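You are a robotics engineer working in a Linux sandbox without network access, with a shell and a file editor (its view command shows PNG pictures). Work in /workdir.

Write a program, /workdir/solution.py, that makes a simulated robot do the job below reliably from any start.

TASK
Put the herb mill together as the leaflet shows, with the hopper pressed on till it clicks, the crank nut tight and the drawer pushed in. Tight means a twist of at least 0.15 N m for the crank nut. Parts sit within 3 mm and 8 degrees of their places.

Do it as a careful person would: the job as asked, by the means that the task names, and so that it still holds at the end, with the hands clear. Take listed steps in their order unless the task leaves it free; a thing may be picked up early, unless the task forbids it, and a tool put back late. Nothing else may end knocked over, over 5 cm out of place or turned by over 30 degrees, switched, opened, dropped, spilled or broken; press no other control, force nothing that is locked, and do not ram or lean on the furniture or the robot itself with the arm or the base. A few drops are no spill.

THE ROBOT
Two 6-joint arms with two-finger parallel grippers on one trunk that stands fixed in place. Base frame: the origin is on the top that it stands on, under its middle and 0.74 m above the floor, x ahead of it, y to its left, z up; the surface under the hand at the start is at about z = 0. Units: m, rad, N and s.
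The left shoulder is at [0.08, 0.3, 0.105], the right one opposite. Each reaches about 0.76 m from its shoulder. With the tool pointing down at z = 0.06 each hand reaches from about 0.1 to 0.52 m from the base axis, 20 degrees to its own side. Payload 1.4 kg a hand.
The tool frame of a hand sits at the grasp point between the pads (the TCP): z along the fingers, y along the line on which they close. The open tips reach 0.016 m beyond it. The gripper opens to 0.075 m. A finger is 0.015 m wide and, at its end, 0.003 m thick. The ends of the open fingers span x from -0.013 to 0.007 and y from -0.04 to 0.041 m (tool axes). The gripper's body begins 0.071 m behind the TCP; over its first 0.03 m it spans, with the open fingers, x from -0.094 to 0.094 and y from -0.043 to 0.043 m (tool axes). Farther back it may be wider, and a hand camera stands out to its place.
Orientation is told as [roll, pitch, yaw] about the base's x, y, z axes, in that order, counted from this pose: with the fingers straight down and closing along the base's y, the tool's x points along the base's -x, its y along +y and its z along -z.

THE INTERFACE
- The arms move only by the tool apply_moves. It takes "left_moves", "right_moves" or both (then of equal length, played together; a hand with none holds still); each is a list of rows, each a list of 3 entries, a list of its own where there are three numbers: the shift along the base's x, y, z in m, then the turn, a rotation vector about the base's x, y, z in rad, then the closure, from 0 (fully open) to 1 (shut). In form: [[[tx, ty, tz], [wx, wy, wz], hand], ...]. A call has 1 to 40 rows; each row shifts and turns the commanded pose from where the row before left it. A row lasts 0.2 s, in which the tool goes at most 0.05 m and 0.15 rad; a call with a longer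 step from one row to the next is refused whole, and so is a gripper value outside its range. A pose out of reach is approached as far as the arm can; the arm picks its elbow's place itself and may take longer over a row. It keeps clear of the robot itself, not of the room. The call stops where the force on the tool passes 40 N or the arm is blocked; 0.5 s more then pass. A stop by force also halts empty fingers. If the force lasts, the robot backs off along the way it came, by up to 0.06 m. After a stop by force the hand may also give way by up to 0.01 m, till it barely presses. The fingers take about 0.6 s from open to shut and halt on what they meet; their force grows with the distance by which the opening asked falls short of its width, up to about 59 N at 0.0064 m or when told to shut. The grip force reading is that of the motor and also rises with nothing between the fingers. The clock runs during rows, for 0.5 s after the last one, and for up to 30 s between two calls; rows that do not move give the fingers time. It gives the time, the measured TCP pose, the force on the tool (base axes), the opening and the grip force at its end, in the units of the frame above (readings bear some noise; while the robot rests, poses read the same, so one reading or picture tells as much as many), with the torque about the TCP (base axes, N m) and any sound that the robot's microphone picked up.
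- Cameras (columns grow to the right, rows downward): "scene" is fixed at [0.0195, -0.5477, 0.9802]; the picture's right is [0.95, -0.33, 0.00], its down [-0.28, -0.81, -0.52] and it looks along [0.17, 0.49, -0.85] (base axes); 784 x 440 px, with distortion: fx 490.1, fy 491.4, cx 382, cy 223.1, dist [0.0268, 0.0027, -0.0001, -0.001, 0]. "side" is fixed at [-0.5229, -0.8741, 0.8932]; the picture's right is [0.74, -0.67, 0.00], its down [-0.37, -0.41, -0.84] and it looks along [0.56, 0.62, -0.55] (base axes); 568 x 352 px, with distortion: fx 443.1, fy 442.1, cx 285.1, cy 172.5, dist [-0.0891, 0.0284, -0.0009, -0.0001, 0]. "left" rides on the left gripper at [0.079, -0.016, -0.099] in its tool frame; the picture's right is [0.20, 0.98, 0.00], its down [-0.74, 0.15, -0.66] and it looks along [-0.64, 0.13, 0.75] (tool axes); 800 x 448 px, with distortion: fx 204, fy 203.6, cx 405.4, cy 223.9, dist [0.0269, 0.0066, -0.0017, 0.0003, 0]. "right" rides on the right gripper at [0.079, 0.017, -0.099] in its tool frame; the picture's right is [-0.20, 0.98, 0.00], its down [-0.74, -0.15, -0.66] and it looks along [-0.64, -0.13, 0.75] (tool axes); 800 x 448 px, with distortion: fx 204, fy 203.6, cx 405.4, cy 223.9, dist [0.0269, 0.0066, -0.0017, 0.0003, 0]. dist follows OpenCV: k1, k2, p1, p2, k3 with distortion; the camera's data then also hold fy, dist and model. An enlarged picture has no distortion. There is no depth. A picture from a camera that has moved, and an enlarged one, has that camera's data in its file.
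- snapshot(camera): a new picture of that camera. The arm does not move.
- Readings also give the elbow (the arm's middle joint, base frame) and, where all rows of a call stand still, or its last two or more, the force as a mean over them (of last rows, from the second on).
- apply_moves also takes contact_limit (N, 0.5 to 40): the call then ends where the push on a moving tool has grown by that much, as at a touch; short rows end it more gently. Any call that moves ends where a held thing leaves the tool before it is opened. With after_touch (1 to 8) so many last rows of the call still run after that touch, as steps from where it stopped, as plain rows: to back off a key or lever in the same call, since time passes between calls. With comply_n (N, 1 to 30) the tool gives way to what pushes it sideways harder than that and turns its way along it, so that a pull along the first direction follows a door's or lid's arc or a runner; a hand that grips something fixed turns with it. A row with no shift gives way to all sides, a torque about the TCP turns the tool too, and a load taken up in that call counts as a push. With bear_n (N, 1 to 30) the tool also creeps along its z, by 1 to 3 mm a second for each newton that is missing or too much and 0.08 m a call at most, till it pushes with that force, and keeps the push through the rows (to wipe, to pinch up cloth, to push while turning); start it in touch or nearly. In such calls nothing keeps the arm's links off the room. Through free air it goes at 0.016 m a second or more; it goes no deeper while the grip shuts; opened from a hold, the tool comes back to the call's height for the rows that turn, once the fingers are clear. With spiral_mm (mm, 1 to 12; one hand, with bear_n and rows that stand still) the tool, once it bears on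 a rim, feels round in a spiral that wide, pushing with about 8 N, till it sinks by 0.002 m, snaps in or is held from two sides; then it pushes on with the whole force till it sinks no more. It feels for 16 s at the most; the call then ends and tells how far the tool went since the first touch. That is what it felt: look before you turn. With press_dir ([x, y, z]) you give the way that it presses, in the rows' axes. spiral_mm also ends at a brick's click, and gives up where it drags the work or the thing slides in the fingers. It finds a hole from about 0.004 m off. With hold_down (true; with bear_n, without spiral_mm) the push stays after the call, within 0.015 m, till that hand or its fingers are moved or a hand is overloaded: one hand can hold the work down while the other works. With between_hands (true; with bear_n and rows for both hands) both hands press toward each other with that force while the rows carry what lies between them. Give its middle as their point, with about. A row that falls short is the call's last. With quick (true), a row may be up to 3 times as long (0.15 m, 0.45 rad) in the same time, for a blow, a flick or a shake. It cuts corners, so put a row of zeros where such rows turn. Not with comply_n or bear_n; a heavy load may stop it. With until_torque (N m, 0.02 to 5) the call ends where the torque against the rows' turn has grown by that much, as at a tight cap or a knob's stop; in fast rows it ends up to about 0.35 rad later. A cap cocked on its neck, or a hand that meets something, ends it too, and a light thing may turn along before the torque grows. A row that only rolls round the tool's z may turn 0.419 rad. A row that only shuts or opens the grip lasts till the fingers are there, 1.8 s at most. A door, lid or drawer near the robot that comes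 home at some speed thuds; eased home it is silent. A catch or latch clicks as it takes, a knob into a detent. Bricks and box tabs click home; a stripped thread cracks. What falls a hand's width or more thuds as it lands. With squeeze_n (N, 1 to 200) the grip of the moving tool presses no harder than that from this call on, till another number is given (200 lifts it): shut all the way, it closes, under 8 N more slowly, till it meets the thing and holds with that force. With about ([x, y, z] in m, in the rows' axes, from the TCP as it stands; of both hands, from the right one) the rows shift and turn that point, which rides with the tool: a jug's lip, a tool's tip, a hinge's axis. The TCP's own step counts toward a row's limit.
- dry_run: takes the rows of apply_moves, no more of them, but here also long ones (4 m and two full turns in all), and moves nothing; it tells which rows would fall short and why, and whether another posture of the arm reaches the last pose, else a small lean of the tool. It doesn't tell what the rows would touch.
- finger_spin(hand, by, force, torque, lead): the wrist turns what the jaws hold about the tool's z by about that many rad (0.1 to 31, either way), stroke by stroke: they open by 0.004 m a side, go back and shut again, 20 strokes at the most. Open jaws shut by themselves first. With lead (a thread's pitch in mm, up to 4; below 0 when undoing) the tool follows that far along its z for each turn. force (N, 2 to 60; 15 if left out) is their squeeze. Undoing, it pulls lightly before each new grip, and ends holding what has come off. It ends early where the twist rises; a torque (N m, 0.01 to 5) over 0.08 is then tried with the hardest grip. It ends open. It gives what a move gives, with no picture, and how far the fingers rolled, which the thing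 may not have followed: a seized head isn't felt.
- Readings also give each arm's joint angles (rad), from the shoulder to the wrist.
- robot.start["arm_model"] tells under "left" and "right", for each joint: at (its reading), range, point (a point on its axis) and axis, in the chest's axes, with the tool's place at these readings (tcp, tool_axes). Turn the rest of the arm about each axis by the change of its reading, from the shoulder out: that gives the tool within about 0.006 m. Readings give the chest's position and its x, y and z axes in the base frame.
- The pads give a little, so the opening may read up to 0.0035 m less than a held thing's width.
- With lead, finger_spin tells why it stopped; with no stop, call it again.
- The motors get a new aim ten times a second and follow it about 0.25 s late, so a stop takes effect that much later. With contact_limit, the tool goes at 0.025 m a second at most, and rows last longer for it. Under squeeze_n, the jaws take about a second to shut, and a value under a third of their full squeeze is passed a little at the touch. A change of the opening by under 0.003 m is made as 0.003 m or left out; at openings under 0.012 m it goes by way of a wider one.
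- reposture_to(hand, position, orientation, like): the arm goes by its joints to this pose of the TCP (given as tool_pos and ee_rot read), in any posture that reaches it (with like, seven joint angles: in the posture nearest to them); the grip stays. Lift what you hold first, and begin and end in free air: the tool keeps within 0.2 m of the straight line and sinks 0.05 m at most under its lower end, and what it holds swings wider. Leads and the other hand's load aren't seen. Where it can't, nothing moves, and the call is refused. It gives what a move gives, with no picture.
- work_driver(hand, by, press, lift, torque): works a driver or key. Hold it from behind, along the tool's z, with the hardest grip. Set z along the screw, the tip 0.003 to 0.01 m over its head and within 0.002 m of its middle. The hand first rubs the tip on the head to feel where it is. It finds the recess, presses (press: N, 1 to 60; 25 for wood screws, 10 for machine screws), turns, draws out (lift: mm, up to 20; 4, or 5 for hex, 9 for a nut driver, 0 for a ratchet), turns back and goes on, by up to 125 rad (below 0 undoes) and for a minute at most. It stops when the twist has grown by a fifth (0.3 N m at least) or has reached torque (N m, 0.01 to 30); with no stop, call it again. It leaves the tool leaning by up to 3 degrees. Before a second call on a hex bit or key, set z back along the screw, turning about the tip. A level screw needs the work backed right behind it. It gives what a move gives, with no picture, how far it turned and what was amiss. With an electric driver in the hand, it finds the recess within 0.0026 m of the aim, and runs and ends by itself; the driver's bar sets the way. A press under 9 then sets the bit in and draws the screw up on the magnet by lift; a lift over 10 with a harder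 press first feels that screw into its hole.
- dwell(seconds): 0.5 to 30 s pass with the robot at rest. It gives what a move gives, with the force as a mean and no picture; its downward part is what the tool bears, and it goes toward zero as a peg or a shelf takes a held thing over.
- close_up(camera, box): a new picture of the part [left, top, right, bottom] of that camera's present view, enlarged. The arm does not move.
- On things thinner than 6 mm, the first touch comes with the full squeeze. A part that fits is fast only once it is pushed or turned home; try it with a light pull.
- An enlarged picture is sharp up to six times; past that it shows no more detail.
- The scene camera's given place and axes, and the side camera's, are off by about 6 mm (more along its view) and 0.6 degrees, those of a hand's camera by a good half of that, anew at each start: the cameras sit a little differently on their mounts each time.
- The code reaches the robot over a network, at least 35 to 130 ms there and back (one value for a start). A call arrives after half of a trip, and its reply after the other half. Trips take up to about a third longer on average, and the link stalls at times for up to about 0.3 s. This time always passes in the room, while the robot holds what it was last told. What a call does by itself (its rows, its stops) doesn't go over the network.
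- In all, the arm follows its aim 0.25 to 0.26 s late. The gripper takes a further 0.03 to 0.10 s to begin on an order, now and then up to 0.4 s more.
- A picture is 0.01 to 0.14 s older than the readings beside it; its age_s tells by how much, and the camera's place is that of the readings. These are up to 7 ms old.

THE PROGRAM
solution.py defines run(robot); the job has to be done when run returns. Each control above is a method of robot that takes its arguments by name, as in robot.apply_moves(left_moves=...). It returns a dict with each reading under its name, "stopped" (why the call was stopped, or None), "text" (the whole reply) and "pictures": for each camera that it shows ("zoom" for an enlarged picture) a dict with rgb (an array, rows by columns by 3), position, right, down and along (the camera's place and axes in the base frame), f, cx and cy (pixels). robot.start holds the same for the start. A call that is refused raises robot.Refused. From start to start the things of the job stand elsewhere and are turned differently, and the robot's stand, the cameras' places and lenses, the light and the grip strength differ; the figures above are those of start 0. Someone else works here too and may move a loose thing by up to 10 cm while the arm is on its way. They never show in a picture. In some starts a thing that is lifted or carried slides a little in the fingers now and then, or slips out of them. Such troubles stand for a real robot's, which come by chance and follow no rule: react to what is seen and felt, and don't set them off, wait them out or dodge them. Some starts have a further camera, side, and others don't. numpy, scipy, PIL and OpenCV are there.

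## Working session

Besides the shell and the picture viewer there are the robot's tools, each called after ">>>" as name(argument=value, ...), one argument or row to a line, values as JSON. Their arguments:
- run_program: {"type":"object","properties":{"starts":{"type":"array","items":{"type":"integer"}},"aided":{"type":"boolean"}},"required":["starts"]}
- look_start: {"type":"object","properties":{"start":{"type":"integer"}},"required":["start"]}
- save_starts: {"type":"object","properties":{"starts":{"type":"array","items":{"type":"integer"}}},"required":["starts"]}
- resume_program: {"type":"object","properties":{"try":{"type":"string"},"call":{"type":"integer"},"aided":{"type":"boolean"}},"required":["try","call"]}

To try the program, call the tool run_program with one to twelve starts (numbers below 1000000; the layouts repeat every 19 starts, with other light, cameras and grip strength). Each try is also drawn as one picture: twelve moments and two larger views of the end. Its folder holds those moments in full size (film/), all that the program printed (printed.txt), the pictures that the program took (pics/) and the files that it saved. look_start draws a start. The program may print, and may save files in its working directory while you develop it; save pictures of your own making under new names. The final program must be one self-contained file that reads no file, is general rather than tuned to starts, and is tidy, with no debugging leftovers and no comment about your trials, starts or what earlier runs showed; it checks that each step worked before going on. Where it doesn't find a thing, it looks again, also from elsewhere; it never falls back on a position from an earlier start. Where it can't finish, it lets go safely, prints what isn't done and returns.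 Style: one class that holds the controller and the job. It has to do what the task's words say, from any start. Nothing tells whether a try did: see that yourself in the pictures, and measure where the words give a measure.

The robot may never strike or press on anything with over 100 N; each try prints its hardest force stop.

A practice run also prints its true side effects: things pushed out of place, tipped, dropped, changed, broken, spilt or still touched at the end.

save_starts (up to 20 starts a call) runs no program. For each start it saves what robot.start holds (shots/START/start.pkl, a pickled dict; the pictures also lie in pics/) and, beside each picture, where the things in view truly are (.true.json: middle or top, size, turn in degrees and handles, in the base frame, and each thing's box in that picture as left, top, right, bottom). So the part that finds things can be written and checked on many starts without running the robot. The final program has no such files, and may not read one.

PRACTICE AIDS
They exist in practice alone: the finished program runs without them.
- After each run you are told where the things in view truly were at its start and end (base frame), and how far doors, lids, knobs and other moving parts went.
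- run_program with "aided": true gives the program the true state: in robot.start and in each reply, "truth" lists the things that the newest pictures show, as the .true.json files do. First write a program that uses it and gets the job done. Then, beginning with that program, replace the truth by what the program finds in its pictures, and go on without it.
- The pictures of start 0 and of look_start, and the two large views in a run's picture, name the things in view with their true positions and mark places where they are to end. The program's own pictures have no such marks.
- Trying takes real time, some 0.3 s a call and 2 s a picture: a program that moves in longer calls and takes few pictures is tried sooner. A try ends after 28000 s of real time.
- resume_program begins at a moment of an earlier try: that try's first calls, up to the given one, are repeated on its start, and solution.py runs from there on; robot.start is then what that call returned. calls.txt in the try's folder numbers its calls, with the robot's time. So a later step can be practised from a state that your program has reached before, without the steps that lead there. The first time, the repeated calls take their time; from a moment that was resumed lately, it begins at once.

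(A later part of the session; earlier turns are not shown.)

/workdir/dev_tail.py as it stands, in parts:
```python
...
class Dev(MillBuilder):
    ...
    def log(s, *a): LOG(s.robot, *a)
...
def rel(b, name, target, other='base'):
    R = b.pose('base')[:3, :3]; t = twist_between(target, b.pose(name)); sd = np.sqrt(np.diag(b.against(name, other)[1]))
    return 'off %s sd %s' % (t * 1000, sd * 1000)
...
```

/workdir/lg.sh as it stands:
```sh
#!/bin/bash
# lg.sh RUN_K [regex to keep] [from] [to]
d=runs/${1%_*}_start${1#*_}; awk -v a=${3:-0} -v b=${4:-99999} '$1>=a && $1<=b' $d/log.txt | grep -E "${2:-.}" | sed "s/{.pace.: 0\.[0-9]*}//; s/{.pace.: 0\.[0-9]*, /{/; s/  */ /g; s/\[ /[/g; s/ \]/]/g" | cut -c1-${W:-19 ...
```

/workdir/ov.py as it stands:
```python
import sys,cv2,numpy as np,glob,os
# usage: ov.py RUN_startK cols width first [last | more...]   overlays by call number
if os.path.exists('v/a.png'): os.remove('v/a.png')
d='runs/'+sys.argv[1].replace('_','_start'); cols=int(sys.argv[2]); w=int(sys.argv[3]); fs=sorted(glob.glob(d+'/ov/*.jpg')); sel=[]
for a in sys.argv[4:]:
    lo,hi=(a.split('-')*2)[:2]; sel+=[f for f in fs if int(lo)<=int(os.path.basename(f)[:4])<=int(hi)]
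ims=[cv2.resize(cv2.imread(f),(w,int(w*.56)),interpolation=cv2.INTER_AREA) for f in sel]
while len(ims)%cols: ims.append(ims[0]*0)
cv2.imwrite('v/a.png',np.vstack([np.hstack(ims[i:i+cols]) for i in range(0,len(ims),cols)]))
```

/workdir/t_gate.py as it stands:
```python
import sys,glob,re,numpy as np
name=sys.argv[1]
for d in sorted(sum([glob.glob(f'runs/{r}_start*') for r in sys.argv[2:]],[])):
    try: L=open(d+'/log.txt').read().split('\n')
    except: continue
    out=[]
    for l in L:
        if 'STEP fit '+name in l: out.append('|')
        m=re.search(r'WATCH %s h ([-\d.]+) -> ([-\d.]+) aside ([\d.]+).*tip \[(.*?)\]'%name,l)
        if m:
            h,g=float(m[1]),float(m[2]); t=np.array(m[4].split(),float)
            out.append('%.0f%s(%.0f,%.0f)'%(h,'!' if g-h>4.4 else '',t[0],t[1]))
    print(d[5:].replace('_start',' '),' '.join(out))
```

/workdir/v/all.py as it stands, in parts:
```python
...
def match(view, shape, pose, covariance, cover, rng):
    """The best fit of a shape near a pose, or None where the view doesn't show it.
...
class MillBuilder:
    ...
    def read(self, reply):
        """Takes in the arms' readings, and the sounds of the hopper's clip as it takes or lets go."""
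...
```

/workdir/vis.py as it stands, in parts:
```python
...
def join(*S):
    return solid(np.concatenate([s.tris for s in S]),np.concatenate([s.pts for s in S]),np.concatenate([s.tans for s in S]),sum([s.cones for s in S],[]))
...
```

View /workdir/v/a.png

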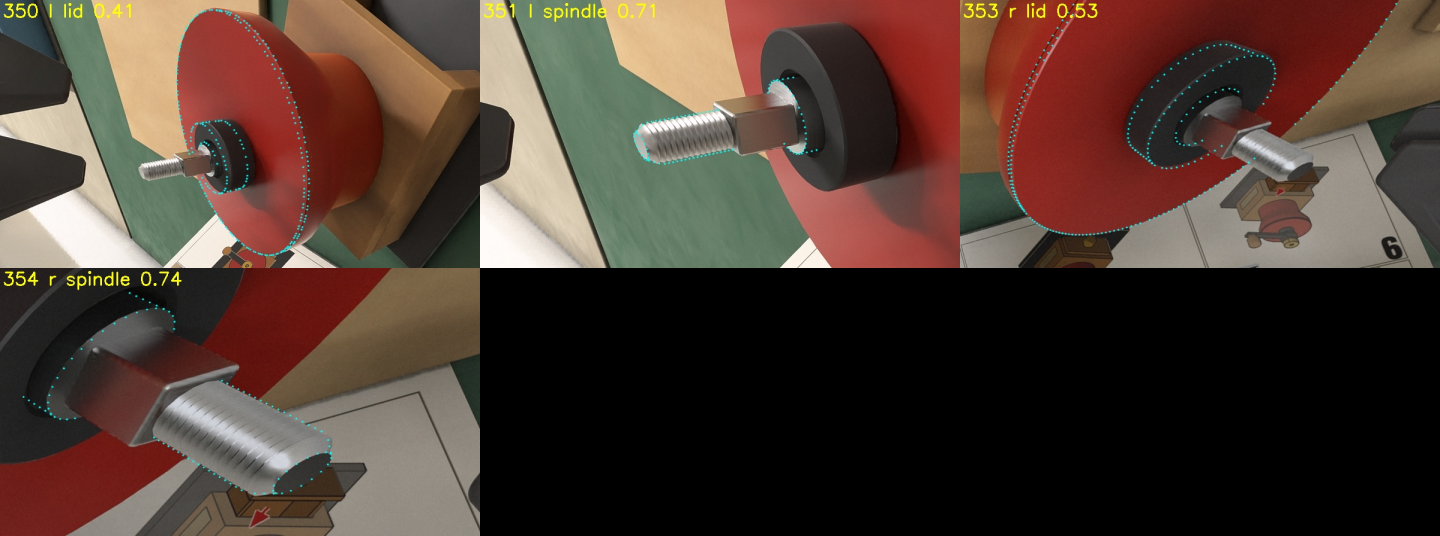

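```bash
cd /workdir && W=200 ./lg.sh 049_115 'match|WATCH|HELD' 305 348 | grep -v "None" | cut -c1-140; python3 ov.py 049_115 3 480 314 316 317 329 338 341 344 347 348
```

```text
 306 409.2 match right lid score 0.55 sur 1 n 291 d [0.3 0.4 -0.2 -0.4 -3.6 0.3] sd [0.8 0.8 0.9 3.4 3.7 6.7] px/mm 7.6
 311 414.6 match right lid score 0.49 sur 0 n 276 d [-0.9 0.1 -0.1 -2.5 -2. 0.9] sd [3.3 3.3 4.1 66.5 66.1 43.9] px/mm 6.4
 311 414.6 HELD lid True gap 25.9 ?
 314 425.4 match right lid score 0.47 sur 0 n 280 d [0.1 0.2 -0.2 2.3 0.2 -0.3] sd [2.4 3.7 4. 69.6 47.7 52.] px/mm 6.3
 314 425.4 HELD lid True gap 25.9 ?
 315 425.4 match left base score 0.49 sur 5 n 136 d [0.8 -1.3 -1.3 0.6 -2.5 -0.3] sd [0.7 0.5 0.7 1.7 2.4 2.1] px/mm 2.2
 316 425.4 match right spindle score 0.79 sur 3 n 78 d [0.5 -2.5 3.6 26.4 -26. -1.8] sd [2.3 2.1 2. 53.4 53.9 32.1] px/mm 4.8
 316 425.4 match right lid score 0.48 sur 0 n 280 d [0. 0. -0. 0.1 0.3 -0.1] sd [0.3 0.4 0.3 4.5 4.4 51.4] px/mm 5.4
 317 425.4 match left spindle score 0.74 sur 8 n 133 d [-3.9 5.8 2.4 -15.8 24.9 1.8] sd [0.8 0.8 0.5 16.5 15.2 31.6] px/mm 2.8
 317 425.4 match left lid score 0.40 sur 5 n 279 d [-0.1 2.2 -0.9 -8.1 1.5 4.7] sd [0.8 1. 1. 4.8 4.8 51.7] px/mm 3.7
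 317 425.4 WATCH lid h 61.7 -> 69.5 aside 1.9 off [-1.1 1.2 7.8 -1.5 5.6 12.8] sd [0.5 0.5 0.3 9.2 8.3 60.3] gap 25.9 tip [-1.4 -1.5 162.6] 
 319 427.6 match right spindle score 0.68 sur 0 n 31 d [-0.2 -1. 0.8 -2.4 -2.5 -0.8] sd [1.4 1.3 1.1 9.3 8.9 31.9] px/mm 5.6
 319 427.6 match right lid score 0.48 sur 0 n 280 d [-0.1 -0.1 0.1 1.1 -0.4 -0.1] sd [0.3 0.4 0.4 5.9 4.6 51.3] px/mm 6.2
 320 427.6 match left spindle score 0.75 sur 2 n 84 d [-2.7 4. 1.7 -0.4 -1. 0.1] sd [0.8 0.7 0.6 8.2 7.4 31.4] px/mm 3.0
 320 427.6 match left lid score 0.39 sur 4 n 274 d [-0.5 0.9 -0.4 -10.9 2.2 2.7] sd [0.7 0.8 1.1 4.8 5.1 51.5] px/mm 3.8
 320 427.6 WATCH lid h 52.7 -> 52.3 aside 1.9 off [0.2 -1.6 -0.3 -10.3 1.7 2.5] sd [0.4 0.4 0.3 8.3 7.6 60.] gap 25.9 tip [-1.6 -1.9 162.7] 
 322 429.0 match right spindle score 0.77 sur 1 n 31 d [0. -1.4 1. -5.6 -5.8 -0.4] sd [0.9 0.9 0.7 8.2 7.6 31.6] px/mm 5.8
 322 429.0 match right lid score 0.48 sur 0 n 278 d [-0. -0.1 0.1 3. -0.7 -0.2] sd [0.3 0.4 0.4 6. 4.5 51.2] px/mm 6.4
 323 429.0 match left spindle score 0.79 sur 1 n 81 d [-2.6 3.8 2. 1. -1.8 0.1] sd [0.7 0.7 0.6 7.5 6.8 31.4] px/mm 3.1
 323 429.0 match left lid score 0.41 sur 5 n 274 d [-0.3 0.9 1.3 -6.3 0.9 0.7] sd [0.5 0.6 0.7 4.3 4.1 51.4] px/mm 3.9
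 323 429.0 WATCH lid h 52.7 -> 53.0 aside 0.3 off [-0.3 0. 0.3 1.6 -2.9 1.3] sd [0.3 0.4 0.3 7.7 7. 60.] gap 25.9 tip [-1.8 -2.2 162.7] yaw 
 325 430.4 match right spindle score 0.65 sur 0 n 12 d [-0.5 -0.5 0.7 5.2 4.9 -1.] sd [1. 1. 0.9 8.6 8.3 31.6] px/mm 5.8
 325 430.4 match right lid score 0.46 sur 0 n 280 d [0.1 0.1 -0.1 3.7 -1.8 -0.1] sd [0.5 0.8 0.8 14.2 9.9 51.6] px/mm 6.3
 326 430.4 match left spindle score 0.80 sur 1 n 76 d [-2. 2.8 1.7 -5.6 -5.1 0.3] sd [0.7 0.7 0.6 8.1 7.6 31.4] px/mm 3.1
 326 430.4 match left lid score 0.42 sur 2 n 269 d [0.4 0.2 0.9 -3.6 -1.5 0.5] sd [0.6 0.7 0.9 5.1 5.2 51.7] px/mm 3.8
 326 430.4 WATCH lid h 43.7 -> 44.4 aside 1.0 off [-0.9 -0.3 0.7 3.6 -3.5 0.7] sd [0.3 0.4 0.3 8.3 7.8 60.3] gap 25.9 tip [-1.7 -2.2 162.6] 
 328 431.9 match right lid score 0.47 sur 0 n 280 d [-0.1 -0.1 0. 1. 0.1 -0.2] sd [0.5 0.8 0.8 14.2 10.1 51.9] px/mm 6.3
 329 431.9 match left spindle score 0.82 sur 1 n 42 d [-2.2 3.2 1.9 0.2 -1.3 0.1] sd [0.7 0.7 0.6 8.6 8.2 31.3] px/mm 3.2
 329 431.9 match left lid score 0.43 sur 2 n 271 d [-0.1 -0.4 0.2 -7.7 1.7 -0.1] sd [0.7 0.8 0.9 5. 5.1 52.] px/mm 3.8
 329 431.9 WATCH lid h 38.7 -> 39.0 aside 1.5 off [0.3 -1.2 0.3 -5.7 -3.1 -6.2] sd [0.5 0.7 0.5 9. 8.5 60.5] gap 25.9 tip [-1.7 -2.2 162.6] 
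 331 433.5 match right lid score 0.44 sur 0 n 280 d [0.1 0.2 -0.1 4.8 -2.8 -0.] sd [0.5 0.8 0.8 14.2 10.1 52.2] px/mm 6.3
 332 433.5 match left spindle score 0.81 sur 1 n 39 d [-2.2 3.8 2.2 2.4 -6.5 0.] sd [0.8 0.7 0.7 9.3 8.9 31.3] px/mm 3.2
 332 433.5 match left lid score 0.41 sur 1 n 272 d [-0.3 0. 0.5 -6.5 1.3 -0.] sd [0.6 0.7 0.7 5. 4.8 52.3] px/mm 3.9
 332 433.5 WATCH lid h 38.7 -> 37.8 aside 0.9 off [0.4 -0.7 -0.9 -0.8 -0.1 -6.8] sd [0.6 0.8 0.6 9.6 9. 60.8] gap 25.9 tip [-1.8 -2.3 162.6]
 334 434.9 match right spindle score 0.82 sur 2 n 35 d [0.4 0.4 1.2 2. -0.2 0.1] sd [1.1 1.1 0.9 10.2 9.9 31.5] px/mm 5.8
 334 434.9 match right lid score 0.45 sur 0 n 280 d [0.1 0.2 -0.1 3.6 -0.9 0.1] sd [0.5 0.8 0.8 14.3 10.1 52.5] px/mm 6.3
 335 434.9 match left lid score 0.42 sur 4 n 270 d [0.7 0.7 1. -3.5 -3.1 1.4] sd [0.7 0.7 0.8 4.9 4.7 52.6] px/mm 3.8
 335 434.9 WATCH lid h 29.7 -> 28.1 aside 0.8 off [0. -0.8 -1.6 0.2 0.7 -1.1] sd [0.4 0.4 0.4 7.2 7.1 61.1] gap 25.9 tip [-2. -2. 162.7] yaw
 337 436.2 match right spindle score 0.70 sur 2 n 46 d [-0.9 0.4 0.1 3.5 7.4 -0.5] sd [0.8 0.8 0.5 7.9 7.8 31.5] px/mm 5.7
 337 436.2 match right lid score 0.44 sur 0 n 280 d [-0. -0. -0.1 2.1 -0.5 -0.1] sd [0.5 0.8 0.8 14.3 10. 52.8] px/mm 6.2
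 338 436.2 match left lid score 0.41 sur 3 n 272 d [-0.7 0.5 -0.3 -6.1 3.6 1.1] sd [0.6 0.6 0.7 4.8 4.6 52.9] px/mm 3.9
 338 436.2 WATCH lid h 27.2 -> 27.6 aside 0.6 off [0.4 -0.3 0.4 -0.5 -2.6 5.1] sd [0.4 0.5 0.4 6.3 6. 61.3] gap 25.9 tip [-2. -1.9 162.7] ya
 340 437.6 match right spindle score 0.53 sur 1 n 131 d [-0.4 -0.8 -0.3 -4.6 3.8 -0.7] sd [1. 0.9 0.9 7.1 7.2 31.5] px/mm 5.2
 340 437.6 match right lid score 0.45 sur 0 n 269 d [0.1 0.1 0. 3.1 -0.9 -0.1] sd [0.5 0.8 0.8 14.3 10. 53.1] px/mm 5.6
 341 437.6 match left lid score 0.46 sur 3 n 270 d [-0.6 0.8 -0. -6.4 6.8 1.7] sd [0.6 0.7 0.7 4.9 4.7 53.2] px/mm 3.9
 341 437.6 WATCH lid h 18.2 -> 18.7 aside 1.2 off [-0.2 1. 0.5 3.4 -1.3 6.] sd [0.4 0.5 0.4 5.8 5.5 61.5] gap 25.9 tip [-2.2 -2. 162.7] yaw 
 343 439.5 match right spindle score 0.48 sur 2 n 117 d [0. -1. -0.8 -6.8 6.1 -1.8] sd [1.2 1.1 1.2 6.8 7.2 31.5] px/mm 4.8
 343 439.5 match right lid score 0.47 sur 0 n 268 d [0. -0. 0.1 2. -1.6 -0.1] sd [0.5 0.8 0.8 14.5 10.3 53.2] px/mm 5.0
 344 439.5 match left lid score 0.50 sur 2 n 266 d [-0.3 -0.3 0.2 -8.4 3. -0.4] sd [0.6 0.7 0.7 5.7 5.1 53.4] px/mm 3.9
 344 439.5 WATCH lid h -3.0 -> 19.0 aside 5.0 off [2. 3.3 22. 33.3 -51.3 -1.7] sd [0.4 0.5 0.4 6.6 6. 61.6] gap 25.9 tip [-2.6 -1.7 162.6] y
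 347 443.2 match left base score 0.51 sur 7 n 137 d [1. -1. -2.1 2.5 -3. -0.7] sd [0.8 0.6 0.7 1.8 2.7 2.3] px/mm 2.2
 347 443.2 match left lid score 0.24 sur 10 n 307 d [-1.6 0.7 -4.8 -54.6 -20. -1.2] sd [1.1 1. 2. 40. 40. 20.1] px/mm 2.6
 347 443.2 match left lid score 0.40 sur 9 n 264 d [-1.2 -0.6 -10. 6.7 56.7 0.8] sd [3.2 3.2 3.6 47.2 47.2 32.1] px/mm 2.6
 348 443.2 match right base score 0.54 sur 7 n 80 d [-0.7 3.4 -0. 1. -0.1 7.4] sd [1.7 1.5 1.4 3.7 5.2 5.1] px/mm 2.7
 348 443.2 match right lid score 0.54 sur 22 n 260 d [1.5 -4.2 -1.9 -14.4 -13.1 1.5] sd [0.8 1. 0.8 6.5 6.5 32.1] px/mm 3.1
```

View /workdir/v/a.png

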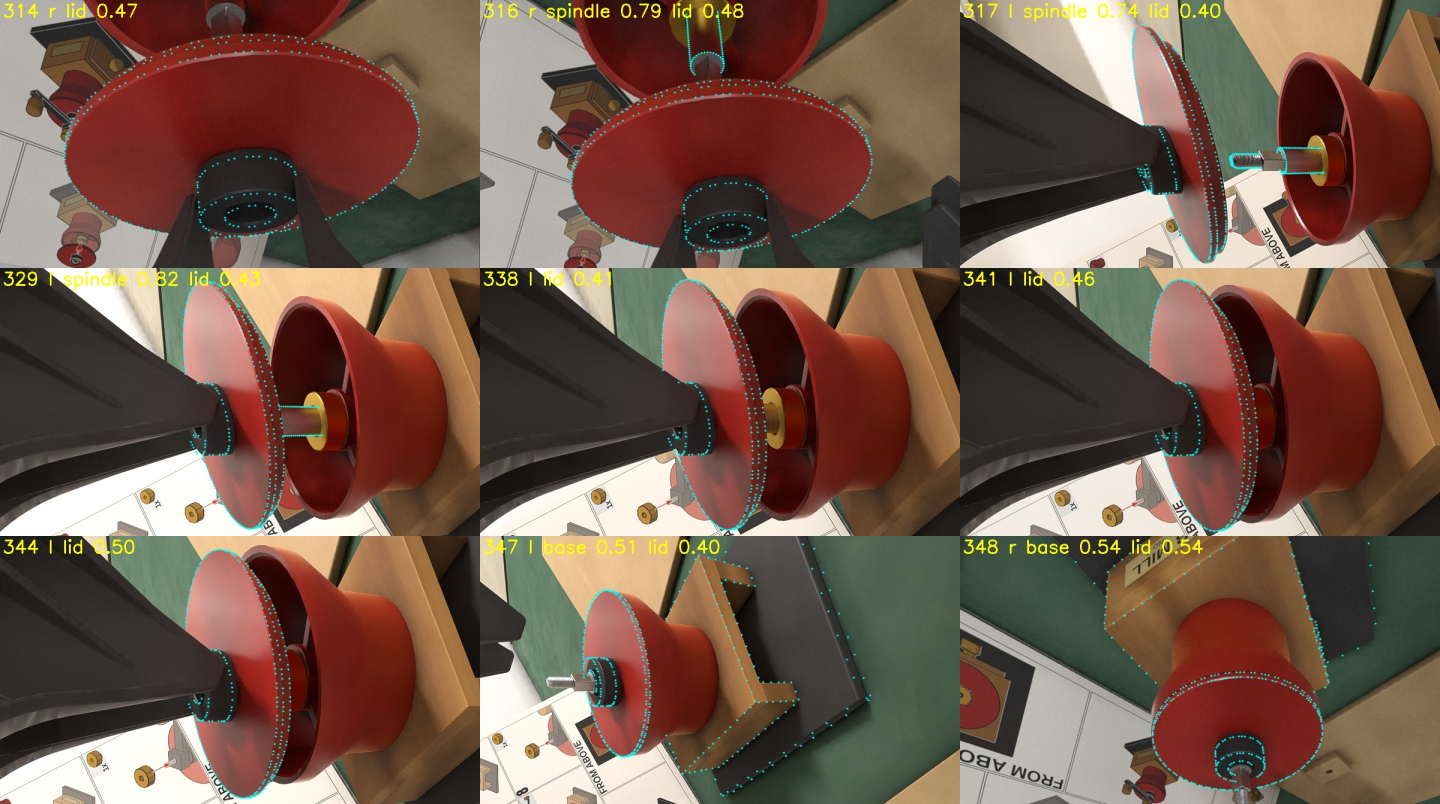

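```bash
cd /workdir && cat > t_sur.py <<'E'
import glob,re,sys,collections
import numpy as np
S=collections.defaultdict(list); big=[]; rel=collections.defaultdict(list)
for run in sys.argv[1:]:
  for f in sorted(glob.glob(f'runs/{run}_start*/log.txt')):
    L=open(f).read().split('\n'); tag=f.split('/')[1][:3]+'_'+f.split('start')[1].split('/')[0]; step=''; last=None
    for i,l in enumerate(L):
        if 'STEP' in l: step=l.split('STEP')[1].strip()
        m=re.match(r'\s*(\d+)\s+[\d.]+\s+match (\w+) (\w+) score ([\d.]+) sur (\d+) n (\d+) d \[(.*?)\]',l)
        if m:
            mer=float(m[4])-.003*float(m[5])
            if mer>.25:
                S[m[3]].append(float(m[5]))
                if float(m[5])>=18: big.append((tag,m[1],step,m[2],m[3],m[4],m[5],' '.join(m[7].split()[:3])))
        m=re.match(r'\s*(\d+)\s+[\d.]+ WATCH (\w+) h ([-\d.]+) -> ([-\d.]+)',l)
        if m and float(m[3])==-3: rel[m[2]].append(float(m[4]))
for k,v in S.items(): print(k,len(v),np.percentile(v,[50,90,99,100]))
for k,v in rel.items(): print(k,np.sort(v)[::-1][:12])
print(len(big))
for b in big: print(*b)
E
python3 t_sur.py 047 048 049 | cut -c1-110 | head -90
```

```text
left 30 [ 4.    7.2  10.42 11.  ]
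right 29 [ 3.    6.2  12.16 13.  ]
bench 863 [ 1.  4. 13. 68.]
ring 1323 [ 1.  3. 10. 25.]
base 2595 [ 2.  4. 10. 22.]
spindle 3400 [ 2.  7. 18. 34.]
hopper 1559 [ 2.    9.   19.42 40.  ]
bush 1559 [ 2.  9. 19. 29.]
lid 906 [ 1.  5. 21. 50.]
crank 3154 [ 3. 11. 21. 33.]
nut 1359 [ 1.   3.2  9.  35. ]
drawer 580 [ 1.    4.   12.42 24.  ]
ring [ 2.3  0.8  0.7  0.4  0.2  0.2  0.1 -0.   0.  -0.   0.  -0. ]
spindle [ 0.9 -0.1 -0.8 -0.8 -1.  -1.1 -1.5 -1.7 -1.7 -1.8 -1.9 -1.9]
hopper [2.9 2.5 2.  1.8 1.7 1.6 1.4 1.2 1.1 0.9 0.8 0.8]
bush [4.1 4.  3.2 2.1 1.  0.9 0.9 0.8 0.8 0.8 0.7 0.5]
lid [19.9 19.5 19.  18.9 18.8 18.8 18.6 18.5 18.1 18.1 18.  17.7]
crank [ 1.8  0.9  0.8  0.7  0.4  0.4 -0.1 -0.1 -0.4 -0.4 -0.4 -0.5]
190
047_77 161 fit spindle right spindle 0.41 24 2. -1.5 -3.1
047_77 293 fit hopper left hopper 0.63 26 -5.2 7. -6.9
047_77 294 fit hopper right hopper 0.52 26 -3.9 1.3 -3.3
047_77 451 fit crank left crank 0.55 22 -0.2 2.1 0.7
047_77 535 tighten_nut right crank 0.62 22 -0.4 2.1 -0.2
047_78 127 fit spindle right spindle 0.43 19 1.8 -1.8 -2.2
047_78 187 fit hopper right hopper 0.51 25 0.4 -1.8 2.2
047_78 285 fit bush left spindle 0.63 18 -0.6 1.7 1.
047_78 297 fit bush left spindle 0.78 24 -0.7 2.6 1.7
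047_78 382 fit lid right lid 0.50 23 0.9 -1.4 -2.6
047_78 512 tighten_nut left crank 0.59 22 1.1 -1.1 -0.1
047_78 639 tighten_nut left crank 0.62 19 1. -1.1 -0.7
047_79 208 fit hopper right hopper 0.45 22 1.3 -1.5 2.
047_79 263 fit bush right bush 0.50 20 -5.3 -3.5 3.4
047_79 287 fit bush right hopper 0.58 20 0.1 -2.7 -2.
047_79 351 fit lid left lid 0.54 20 -2.1 2.8 -6.
047_79 460 tighten_nut left crank 0.54 23 0.8 -1.1 -0.2
047_79 466 tighten_nut left crank 0.49 20 -0.4 -1.6 0.3
047_79 505 tighten_nut left crank 0.54 26 -1.6 -0.2 0.9
047_84 134 fit spindle left spindle 0.48 34 0.4 5. -1.4
047_84 137 fit spindle left spindle 0.53 21 -1. 4.5 0.1
047_84 208 fit hopper right hopper 0.60 19 0.9 -3.9 1.
047_84 370 fit lid left lid 0.58 21 -1.4 5.1 -15.6
047_84 655 tighten_nut left crank 0.49 19 0.2 -0.9 -0.8
047_86 187 fit spindle right spindle 0.51 21 -2.6 3.8 -0.3
047_86 223 fit hopper right hopper 0.60 24 -0.3 -2.2 2.7
047_86 473 tighten_nut left crank 0.63 18 -0.4 -0.4 0.3
047_86 479 tighten_nut left crank 0.69 28 -0.8 -1.5 -0.6
047_86 627 tighten_nut left crank 0.50 19 -1.3 -0.6 -1.1
047_87 206 fit hopper left hopper 0.57 26 -4.3 5. -1.3
047_87 336 fit lid left lid 0.65 50 -2. 2.8 -12.5
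047_87 343 fit crank right spindle 0.74 24 -4.4 -4.7 4.7
047_90 174 fit spindle right spindle 0.50 23 2.7 -3.2 -0.6
047_90 196 fit spindle left ring 0.56 25 -1.8 0.4 0.5
047_90 199 fit spindle left ring 0.69 25 -1.5 0.5 0.5
047_90 202 fit spindle left ring 0.76 20 -1.4 0.5 0.4
047_90 388 fit lid left lid 0.58 21 -1.3 -1.2 -16.7
047_90 576 tighten_nut right crank 0.36 19 -4.9 -3.9 -0.6
047_90 576 tighten_nut right crank 0.49 21 -4.1 0.2 0.3
047_90 590 tighten_nut right crank 0.76 22 -0.4 1.8 0.
047_91 127 fit spindle right spindle 0.49 18 1.9 -3.2 -2.7
047_91 360 fit lid left lid 0.40 27 -1.2 5.6 -2.4
047_91 364 fit crank left spindle 0.85 22 -2.2 4.3 1.2
047_91 477 tighten_nut right crank 0.65 25 0. 0.7 -0.2
047_91 490 tighten_nut right crank 0.59 18 -3.9 0.8 0.2
047_91 642 tighten_nut right crank 0.51 19 -0.5 -1.6 -0.5
047_91 655 tighten_nut right crank 0.44 20 0.7 0.3 0.1
047_92 358 fit hopper left hopper 0.57 28 -6.6 19.8 -0.1
047_92 521 fit bush left bush 0.41 22 -6.2 -6. 3.9
047_92 527 fit bush left bush 0.43 21 -6.4 -9.4 1.3
047_92 593 fit bush left bush 0.39 19 -0.6 -0.9 1.2
047_92 1093 fit crank left bench 0.59 68 10.9 18.1 -5.3
047_93 189 fit spindle right spindle 0.42 19 1.9 0. -0.4
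047_93 249 fit hopper right hopper 0.52 20 0.5 -1.4 2.
047_93 269 fit hopper left hopper 0.49 18 0.2 3.9 1.1
047_93 319 fit bush left bush 0.53 27 1.3 -3.1 0.6
047_93 409 fit crank right spindle 0.68 20 0.7 -0. 1.2
047_93 542 tighten_nut left crank 0.73 33 -0.1 0.1 0.3
047_93 706 tighten_nut left crank 0.58 19 -0.8 -0.9 -0.2
047_93 719 tighten_nut left crank 0.69 23 0.6 1.6 0.
048_100 211 fit hopper left hopper 0.44 18 -3.9 3.9 -0.8
048_100 246 fit bush right bush 0.50 23 1.8 -1.8 -0.8
048_100 308 fit bush left spindle 0.32 19 1.2 0.8 -0.2
048_100 388 fit bush left bush 0.53 19 -5.8 -0.7 4.3
048_100 479 fit bush right base 0.63 21 -1.3 6.6 1.7
048_100 532 fit crank left spindle 0.69 24 -6.6 0. 4.5
048_101 126 fit spindle right spindle 0.36 19 1.8 -2.2 -3.
048_102 94 fit ring right ring 0.63 24 -14. -6.5 5.6
048_102 247 fit hopper right base 0.53 22 -2.5 3.1 0.4
048_102 257 fit hopper right hopper 0.54 18 2. -4.7 0.3
048_102 272 fit bush right bush 0.73 18 -2.3 -0.2 10.5
```

```bash
cd /workdir && grep -n -A8 "^def lid_shape\|^def bush_shape\|^def spindle_shape\|^def hopper_shape\|^PAINTS\|^ANY" src/b_shapes.py | cut -c1-170; python3 t_gate.py lid 049 | cut -c1-230
```

```text
5:ANY, GREEN, GREY, BOARD, WOOD, RED, BRASS = range(7)
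6:PAINTS = np.array([[-99, 99, -99, 99], [-.9, -.13, -1.2, -.15], [-.13, .13, -.2, .2], [.08, .3, -.32, -.05],
7-                   [.24, .8, -.47, .05], [.4, 99, .15, 99], [-.13, 1.2, -99, -.48]], np.float32)
8-FINGER_COLOUR, TABLE_COLOUR = np.array([1.01, 1, .96]), np.array([.75, 1, .82])
9-
10-
11-def solid(faces=(), paint=ANY, points=(), tangents=(), cones=(), boxes=(), lathes=()):
12-    """A shape: painted triangles, points along its edges, cones that give outlines, and bodies to keep off."""
13-    faces = np.reshape(faces, (-1, 3, 3))
14-    return Record(faces=faces, paints=np.broadcast_to(paint, len(faces)).astype(int),
--
203:def spindle_shape(shank_step=None):
204-    shaft = [(0, 0), (.004, 0), (.004, .012), (.015, .012), (.0077, .033), (.0058, .033), (.0058, .0875), (0, .0875)]
205-    thread = [(.003, .0987), (.003, .111), (.002, .113), (0, .113)]
206-    return joined(lathe(shaft, [ANY, ANY, ANY, ANY, GREY, ANY, GREY], .001), shank_shape(shank_step),
207-                  lathe(thread, GREY, .0007, (0, 1)))
208-
209-
210-HUB_HEIGHT = .038
211-
--
213:def hopper_shape():
214-    wall = [(.0315, 0), (.0335, 0), (.0335, .026), (.045, .0512), (.045, .06), (.0416, .06), (.0416, .0512),
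215-            (.0285, .022), (.0315, .015), (.0315, 0)]
216-    hub = [(.0132, HUB_HEIGHT), (.0132, .0467), (.009, .0467), (.009, HUB_HEIGHT)]
217-    return joined(lathe(wall, RED, .002, (2, 3, 6, 7, 8, 9)), lathe(hub, RED, .0012, (0, 3)))
218-
219-
220:def bush_shape():
221-    wall = [(.0062, 0), (.0083, 0), (.0083, .0075), (.0115, .0075), (.0115, .0187), (.0062, .0187), (.0062, 0)]
222-    return lathe(wall, [BRASS] * 5 + [ANY], .0007, (6,))
223-
224-
225:def lid_shape():
226-    disc = [(.0065, 0), (.0405, 0), (.0405, .0055), (.045, .0055), (.045, .008), (.013, .011), (.013, .021),
227-            (.0066, .021), (.0065, 0)]
228-    return lathe(disc, [RED] * 5 + [GREY, GREY, ANY], .0015, (2, 8))
229-
230-
231-def crank_shape():
232-    half, top, hole = .011, .012, .0037
233-    square = [(hole, hole), (-hole, hole), (-hole, -hole), (hole, -hole), (hole, hole)]
049 109 | 62(-0,4) 53(0,4) 53(0,4) 44(0,4) 39(0,4) 39(0,4) 39(0,4) 30(0,3) 27(-0,3) 18(0,3) -3!(1,3)
049 110 | 62(2,-1) 53(2,-1) 55(2,-1) 44(2,-1) 39(3,-1) 30(2,-1) 27(1,-1) 27(1,-1) 27(1,-1) 27(1,-1) 18(1,-1) -3!(1,-1)
049 111 | 62!(0,2) 53(0,2) 55(0,2) 44(-0,2) 39(-0,2) 41(-1,1) 47(-1,2) 47(-1,2) 30(-1,2) 27(-0,2) 27(0,2) 31(0,2) 36(-1,2) 18(-1,1) -3!(-2,1)
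049 112 | 62!(-2,0) 53(-2,-0) 53(-2,-0) 55(-2,-1) 44(-2,-1) 39(-3,-1) 30(-2,-1) 27(-2,-1) 18(-2,-1) -3!(-2,-1)
049 113 | 62!(0,5) 53(0,5) 44(0,5) 39(1,6) 30(1,5) 27(1,5) 27(1,5) 27(2,5) 18(1,5) -3!(2,5)
049 114 | 62!(-4,-0) 53(-4,-0) 53(-5,-0) 53(-5,-0) 44(-5,-0) 39(-5,-0) 30(-4,-0) 27(-4,-0) 27(-4,-0) 27(-4,-0) 27(-5,-0) 18(-4,1) -3!(-5,2)
049 115 | 62!(-1,-2) 53(-2,-2) 53(-2,-2) 44(-2,-2) 39(-2,-2) 39(-2,-2) 30(-2,-2) 27(-2,-2) 18(-2,-2) -3!(-3,-2)
049 116 | 62!(-2,-1) 53(-2,-1) 53(-3,-1) 53(-3,-1) 56(-3,-1) 44(-2,-1) 39(-3,-1) 39(-3,-1) 39(-3,-1) 39(-3,-1) 30(-2,-0) 27(-2,-0) 18(-2,0) -3(-2,0)
049 119 | 62!(1,2) 53(2,2) 53(2,2) 44(2,2) 39(2,2) 39(2,2) 39(2,2) 39(2,3) 30(2,3) 27(2,3) 27(2,3) 27(3,3) 27(2,3) 18(2,3) -3(2,4)
049 120 
```

```bash
cd /workdir && W=170 ./lg.sh 049_116 'match|LEAN|SETB|STEP|NOFACE' 670 720 | cut -c1-150 | head -40
```

```text
 670 1118.9 match right base score 0.63 sur 0 n 101 d [-0.3 -0.2 -0.3 -1.7 0.7 2.7] sd [1.5 1.3 1.6 4. 4. 4.1] px/mm 2.6
 670 1118.9 match right drawer score 0.64 sur 1 n 208 d [0.6 0.6 -1.7 4. -5.8 2.] sd [1. 1.1 2. 40. 40.1 20.1] px/mm 2.3
 670 1118.9 STEP push_drawer
 673 1123.7 match right drawer score 0.63 sur 1 n 255 d [-0.5 0.8 -0.9 -1.4 -4.8 1.9] sd [2.2 1.6 2.2 7.9 9.1 8.1] px/mm 3.4
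 675 1126.1 match right drawer score 0.61 sur 1 n 266 d [-0.7 0.3 0.5 1. -0.6 2.1] sd [1.2 1. 1.3 4.8 5.6 5.] px/mm 3.7
 677 1127.6 match right drawer score 0.59 sur 0 n 281 d [-0.1 -0.1 0.1 0.3 0.2 0.6] sd [0.9 0.8 0.9 3.7 4.3 3.9] px/mm 3.7
 682 1133.9 match right base score 0.62 sur 1 n 60 d [0.1 -0.4 -0.3 2.5 3.7 1.4] sd [1.9 1.4 1.9 4.5 5.8 5.2] px/mm 2.9
 682 1133.9 match right drawer score 0.55 sur 1 n 184 d [0.4 -0. -1.6 -11.7 12.9 -2.1] sd [3. 3. 3. 20.2 20.2 20.2] px/mm 2.4
 683 1136.3 STEP set_upright
 685 1139.5 match left hopper score 0.62 sur 9 n 84 d [-1.8 1.4 3.1 4.1 4.2 2.] sd [2. 1.5 1.7 4.5 7.5 32.2] px/mm 3.5
 685 1139.5 match left nut score 0.51 sur 1 n 223 d [1.4 -1. -1.4 -13.4 13.2 0.3] sd [2.3 2.3 1.3 22.5 22.6 10.7] px/mm 4.5
 687 1143.8 match left hopper score 0.23 sur 7 n 161 d [2.7 -0.4 4.7 -1.7 -8.9 3.1] sd [2.2 1.6 1.6 4.8 7.6 32.3] px/mm 3.4
 687 1143.8 match left hopper score 0.29 sur 3 n 203 d [1.9 0.9 5.2 15.2 5.7 2.5] sd [3.7 3.4 3.4 25.5 26.1 40.8] px/mm 3.5
 687 1143.8 match left nut score 0.46 sur 2 n 225 d [0.4 -0.7 -0.9 6.6 -21.5 -0.3] sd [1.9 1.6 1.8 13.2 14.5 11.6] px/mm 4.8
 687 1143.8 LEAN False [1.5 -0.1 30.8] base [1.6 0.1] sd [0.5 0.6 0.7]
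 687 1143.8 SETBACK set_upright Setback("the mill isn't where it was") ['set_upright']
 693 1162.7 match right base score 0.58 sur 1 n 89 d [0. 1.1 -0.3 2.3 2. -1.] sd [3.2 3. 2.8 6.1 6.1 20.8] px/mm 2.4
 695 1170.3 match right base score 0.49 sur 1 n 141 d [-1.8 -0.6 -1. -1.9 4.1 -1.5] sd [2.7 2.8 2.7 7.1 5.3 8.] px/mm 2.3
 695 1170.3 STEP set_upright
 697 1173.8 match left hopper score 0.64 sur 7 n 85 d [-1.8 0.8 3. 2.3 4.1 2.3] sd [2.4 1.8 1.7 4.5 7.7 32.5] px/mm 3.6
 697 1173.8 match left nut score 0.52 sur 0 n 220 d [0.7 -0.6 -1.2 -7.4 -0.8 -0.3] sd [2.1 2.1 1.2 22.3 22.5 11.5] px/mm 4.5
 699 1178.1 match left hopper score 0.21 sur 6 n 175 d [3. -0.5 3.9 0.6 -7.2 3.4] sd [2.3 1.7 1.6 4.8 7.5 32.5] px/mm 3.3
 699 1178.1 match left hopper score 0.26 sur 2 n 203 d [2.7 0.1 4.6 12.5 0.6 1.8] sd [3.8 3.5 3.4 25.4 26.1 41.] px/mm 3.4
 699 1178.1 match left nut score 0.46 sur 1 n 223 d [0.6 -1.1 -0.4 11.2 -11.5 -0.8] sd [2. 1.6 1.7 13.1 14.5 12.2] px/mm 4.6
 699 1178.1 LEAN False [1.9 -0.4 30.2] base [1.9 -0.1] sd [0.6 0.5 0.7]
 699 1178.1 SETBACK set_upright Setback("the mill isn't where it was") ['set_upright']
 705 1195.5 match right base score 0.60 sur 0 n 90 d [0.3 0.7 0. 2.3 2. 0.7] sd [3.3 3.1 2.8 6. 6. 21.1] px/mm 2.4
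 707 1203.1 match right base score 0.47 sur 1 n 143 d [-1.9 -1.1 -0.3 -2.6 2.3 -0.9] sd [2.8 2.8 2.7 7. 5.2 8.] px/mm 2.3
 707 1203.1 STEP set_upright
 709 1206.5 match left hopper score 0.66 sur 8 n 86 d [-1.6 0.7 3.4 0.1 5. 3.2] sd [2.4 1.8 1.7 4.4 7.7 32.5] px/mm 3.6
 709 1206.5 match left nut score 0.53 sur 1 n 218 d [0.7 -0.7 -1.3 -11.5 5.1 -0.2] sd [2.1 2.1 1.1 22.3 22.6 11.6] px/mm 4.5
 711 1210.9 match left hopper score 0.23 sur 6 n 176 d [3. -0.3 3.5 3.3 -7.8 4.] sd [2.3 1.7 1.6 4.7 7.5 32.5] px/mm 3.3
 711 1210.9 match left hopper score 0.26 sur 2 n 202 d [2.7 -0.1 4.4 8. 2.5 1.] sd [3.8 3.5 3.4 25.4 26.1 41.] px/mm 3.3
 711 1210.9 match left nut score 0.44 sur 1 n 223 d [0.3 -0.8 0. 10.8 -10.4 -1.] sd [1.9 1.6 1.7 13.2 14.4 12.2] px/mm 4.6
 711 1210.9 LEAN False [2.2 -0.5 29.7] base [2.2 -0.2] sd [0.6 0.5 0.7]
 711 1210.9 SETBACK set_upright Setback("the mill isn't where it was") ['set_upright']
 717 1228.0 match right base score 0.59 sur 0 n 91 d [0.6 0.1 -0.5 0.4 1. -0.1] sd [3.3 3. 2.8 6. 6. 21.1] px/mm 2.4
 719 1235.6 match right base score 0.50 sur 1 n 138 d [-1.4 -1. -0.6 -1.9 2. -1.7] sd [2.7 2.8 2.7 7. 5.1 8.] px/mm 2.3
 719 1235.6 STEP set_upright
```

```bash
cd /workdir && python3 ov.py 049_116 2 640 685 687; for k in 109 110 111 112 113 114 119; do W=150 ./lg.sh 049_$k 'LEAN' | cut -c1-120; done; grep -h "match .* hopper" runs/04[789]_start*/log.txt | awk '$1>600{print $7}' | sort -n | awk '{a[NR]=$1}END{print a[1],a[int(NR*.1)],a[int(NR*.25)],a[int(NR*.5)],NR}'
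```

```text
 816 1273.2 LEAN True [0.9 1. 30.6] base [0.2 1.1] sd [0.4 0.3 0.4]
 695 1051.6 LEAN True [-3.2 0.3 25.5] base [-1.6 0.4] sd [1. 0.4 1.]
 714 1083.2 LEAN True [-1.4 0.4 27.7] base [-0.1 0.2] sd [0.3 0.3 0.3]
 824 1336.5 LEAN True [1.8 1.3 31.1] base [2.3 1.4] sd [0.4 0.3 0.4]
 843 1363.4 LEAN True [1.8 1.1 31.] base [2.4 1.2] sd [0.4 0.3 0.4]
 862 1389.8 LEAN True [1.8 0.8 30.8] base [2.4 0.9] sd [0.3 0.3 0.4]
 801 1313.3 LEAN True [0.5 0.6 29.5] base [0.6 0.3] sd [0.4 0.3 0.4]
 955 1450.0 LEAN True [-1.2 2.4 28.8] base [-3.1 -0.6] sd [0.4 0.4 0.4]
 973 1479.9 LEAN True [-0.4 1.3 27.4] base [-2.4 -1.7] sd [0.3 0.3 0.3]
 748 1177.6 LEAN True [2.1 0. 30.7] base [2.1 -0.1] sd [0.3 0.5 0.4]
 768 1210.2 LEAN True [1.4 -0.7 30.3] base [1.4 -0.8] sd [0.3 0.4 0.4]
 802 1280.2 LEAN True [-0.7 1. 31.] base [-1.6 3.] sd [0.3 0.3 0.5]
0.21 0.26 0.37 0.49 90
```

View /workdir/v/a.png

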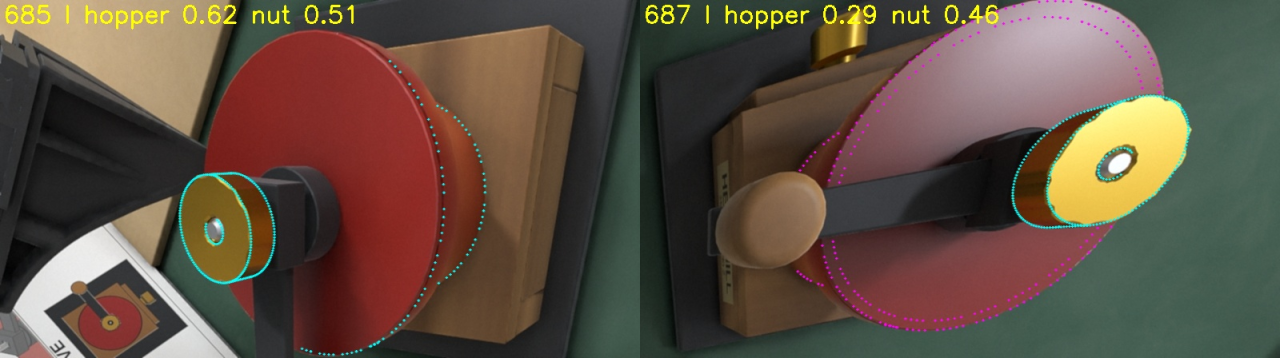

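```bash
cd /workdir && cat > t_aside.py <<'E'
import glob,re,sys,collections
import numpy as np
G={'ring':11.5,'spindle':33,'hopper':104,'bush':65,'lid':49.7,'crank':25.5,'nut':13.5,'drawer':87.3}
S=collections.defaultdict(list)
for run in sys.argv[1:]:
  for f in sorted(glob.glob(f'runs/{run}_start*/log.txt')):
    tag=f.split('/')[1][:3]+'_'+f.split('start')[1].split('/')[0]
    for l in open(f):
        m=re.match(r'\s*(\d+)\s+[\d.]+ WATCH (\w+) h ([-\d.]+) -> ([-\d.]+) aside ([\d.]+) off \[(.*?)\]',l)
        if m and float(m[4])<G[m[2]]:
            o=np.array(m[6].split(),float); S[m[2]].append((np.hypot(*o[:2]) if m[2]!='drawer' else float(m[5]),tag,m[1],m[4]))
for k,v in S.items():
    v.sort(reverse=True); print(k,len(v),np.percentile([x[0] for x in v],[50,90,99]).round(1),' '.join('%.1f(%s:%s h%s)'%x for x in v[:7]))
E
python3 t_aside.py 046 047 048 049; python3 t_gate.py bush 049 | cut -c1-250
```

```text
ring 66 [0.7 1.  2. ] 2.3(048_92:106 h11.4) 1.8(049_111:110 h11.3) 1.8(049_109:129 h10.3) 1.2(049_109:132 h2.9) 1.0(048_92:121 h-0.2) 1.0(048_94:110 h11.2) 1.0(049_112:125 h7.5)
spindle 245 [1.1 2.3 5.2] 6.5(048_107:174 h29.3) 6.3(047_86:153 h23.7) 5.2(049_119:132 h31.5) 5.1(047_77:164 h30.5) 4.7(049_109:189 h30.5) 4.2(049_115:131 h28.7) 4.1(047_90:172 h23.2)
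hopper 313 [1.4 2.9 4.6] 6.4(047_93:255 h15.5) 6.3(047_84:190 h103.6) 4.7(047_77:272 h39.8) 4.6(047_93:258 h11.3) 4.4(049_116:184 h102.8) 4.3(048_94:200 h67.3) 4.2(049_120:202 h2.0)
bush 500 [1.3 2.9 8.6] 12.7(049_113:382 h3.1) 12.3(049_120:312 h9.7) 11.6(049_120:309 h3.1) 9.8(049_120:321 h11.4) 9.3(049_120:324 h10.2) 8.6(049_120:327 h19.6) 8.2(049_120:315 h22.2)
lid 219 [1.1 2.2 3.9] 4.2(049_111:425 h35.3) 4.0(048_95:409 h19.5) 3.9(049_115:344 h19.0) 3.8(049_111:419 h44.9) 3.6(047_84:367 h18.1) 3.3(049_112:369 h18.0) 3.3(047_93:399 h18.1)
crank 182 [0.8 1.6 3.2] 5.9(049_115:407 h16.5) 4.1(049_115:404 h16.0) 2.9(049_113:662 h0.9) 2.5(047_91:405 h14.0) 2.2(049_115:413 h20.5) 2.1(049_115:416 h23.5) 2.0(048_100:664 h13.9)
nut 48 [0.8 1.3 2. ] 2.0(048_95:510 h6.2) 1.9(049_114:519 h7.0) 1.5(049_119:536 h5.8) 1.4(048_99:438 h5.3) 1.3(048_104:522 h6.0) 1.3(047_78:480 h4.9) 1.3(049_112:460 h5.9)
drawer 54 [1.1 1.8 2.4] 2.8(047_86:669 h84.5) 2.1(047_78:714 h51.1) 2.0(049_113:934 h49.9) 1.9(049_119:777 h78.7) 1.9(049_110:675 h50.0) 1.8(047_93:756 h86.8) 1.8(047_90:833 h86.1)
049 109 | 77!(1,1) 68(1,1) 70(1,2) 59(1,2) 54(2,2) 56(1,2) 45(1,2) 43(2,2) 43(2,1) 43(2,2) 47(2,3) 34!(6,4) 33!(7,6) 45(3,6) 47(0,5) 47(-2,6) 49(0,4) 34(1,5) 11(-0,4) 11(-0,4) 11(-0,4) 11(-0,4) 2(-0,4) -3(-0,4)
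049 110 | 77!(-0,1) 68(-0,1) 59(-0,1) 54(-0,2) 54(-0,1) 59(-0,1) 62(-0,1) 45(-1,2) 43(-0,2) 34(-0,2) 11(0,1) 2!(0,1) 1!(0,1) -3(0,1)
049 111 | 77!(-0,-2) 68(-0,-1) 70(0,-1) 70(0,-0) 59(0,1) 54(-0,1) 56(-0,1) 60(-0,1) 60(-0,1) 45(-1,1) 43(-1,2) 43(0,2) 43(0,2) 43!(0,2) 34!(6,3) 33!(7,5) 46(6,5) 34!(6,6) 33!(6,5) 45(3,3) 47(2,2) 52(-0,3) 54(-0,3) 34(-0,0) 11(0,-0) 11(0,-0) 11(0,-0) 
049 112 | 77!(0,1) 68(0,2) 70!(0,2) 80(1,2) 59(0,2) 54(0,2) 45(0,2) 43(-0,2) 46(-0,2) 46(-0,2) 34(1,0) 11(1,-1) 11(1,-1) 2(1,-1) -3(1,-1)
049 113 | 77!(-1,1) 68(-1,1) 59(-1,2) 54(-1,2) 45(-1,2) 43(-1,2) 34(-1,1) 11(-1,1) 2!(-1,1) 1!(-1,1) 13(-1,1) 13(-1,1) 2!(-1,1) 1!(-1,1) 13(-1,1) 2!(-1,1) 1!(-1,1) | 77!(0,3) 68(0,3) 68(0,3) 59(0,3) 54(0,4) 45(0,3) 43(0,3) 43(1,4) 34(1,4) 11(0,3) 13!
049 114 | 77!(-2,1) 68(-2,1) 70(-3,1) 59(-3,2) 54(-4,2) 54(-4,2) 45(-4,2) 43(-3,2) 47(-4,1) 49(-4,2) 34(-4,2) 11(-3,3) 11(-3,2) 11(-3,2) 2(-3,2) -3(-3,2)
049 115 | 77!(-1,-1) 68(-1,-2) 68(-1,-2) 59(-2,-2) 54(-2,-3) 45(-2,-3) 43(-2,-3) 34(-2,-2) 11(-2,-1) 11(-1,-2) 13(-1,-2) 13(-1,-2) 2(-1,-2) -3(-1,-2)
049 116 | 77!(-1,-0) 68(-0,0) 68(-0,-0) 68(-0,-0) 70(-0,-0) 59(-1,-0) 54(-1,-0) 45(-1,2) 43(-1,1) 47(-0,1) 47(-0,1) 50(-0,1) 34(-0,2) 11(0,0) 11(0,0) 14(0,0) 2!(0,0) 1(0,0) -3(0,0)
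049 119 | 77!(1,1) 68(1,1) 70(1,1) 70(2,1) 74(2,1) 59(2,1) 54(2,1) 56!(3,1) 63(2,2) 70(2,2) 45(1,-0) 43(2,0) 43(3,1) 47(3,2) 34(3,2) 11(3,1) 15(3,1) 15(3,1) 2!(3,1) 1(3,1) -3(3,2)
049 120 | 77!(-1,-0) 68(-1,-0) 70(-1,-0) 59(-1,-1) 54(-2,-1) 54(-2,-1) 45(-1,-0) 43(-2,0) 43(-1,-0) 43(-0,0) 45(-1,-0) 34!(-4,0) 33!(-5,-0) 45(-2,-0) 47(-2,-0) 47(-2,-1) 47(-2,-1) 34!(-3,0) 33!(-4,0) 45(-2,-1) 47(-2,-1) 49(-2,-1) 34(-1,-2) 11(1,-2) 1
```

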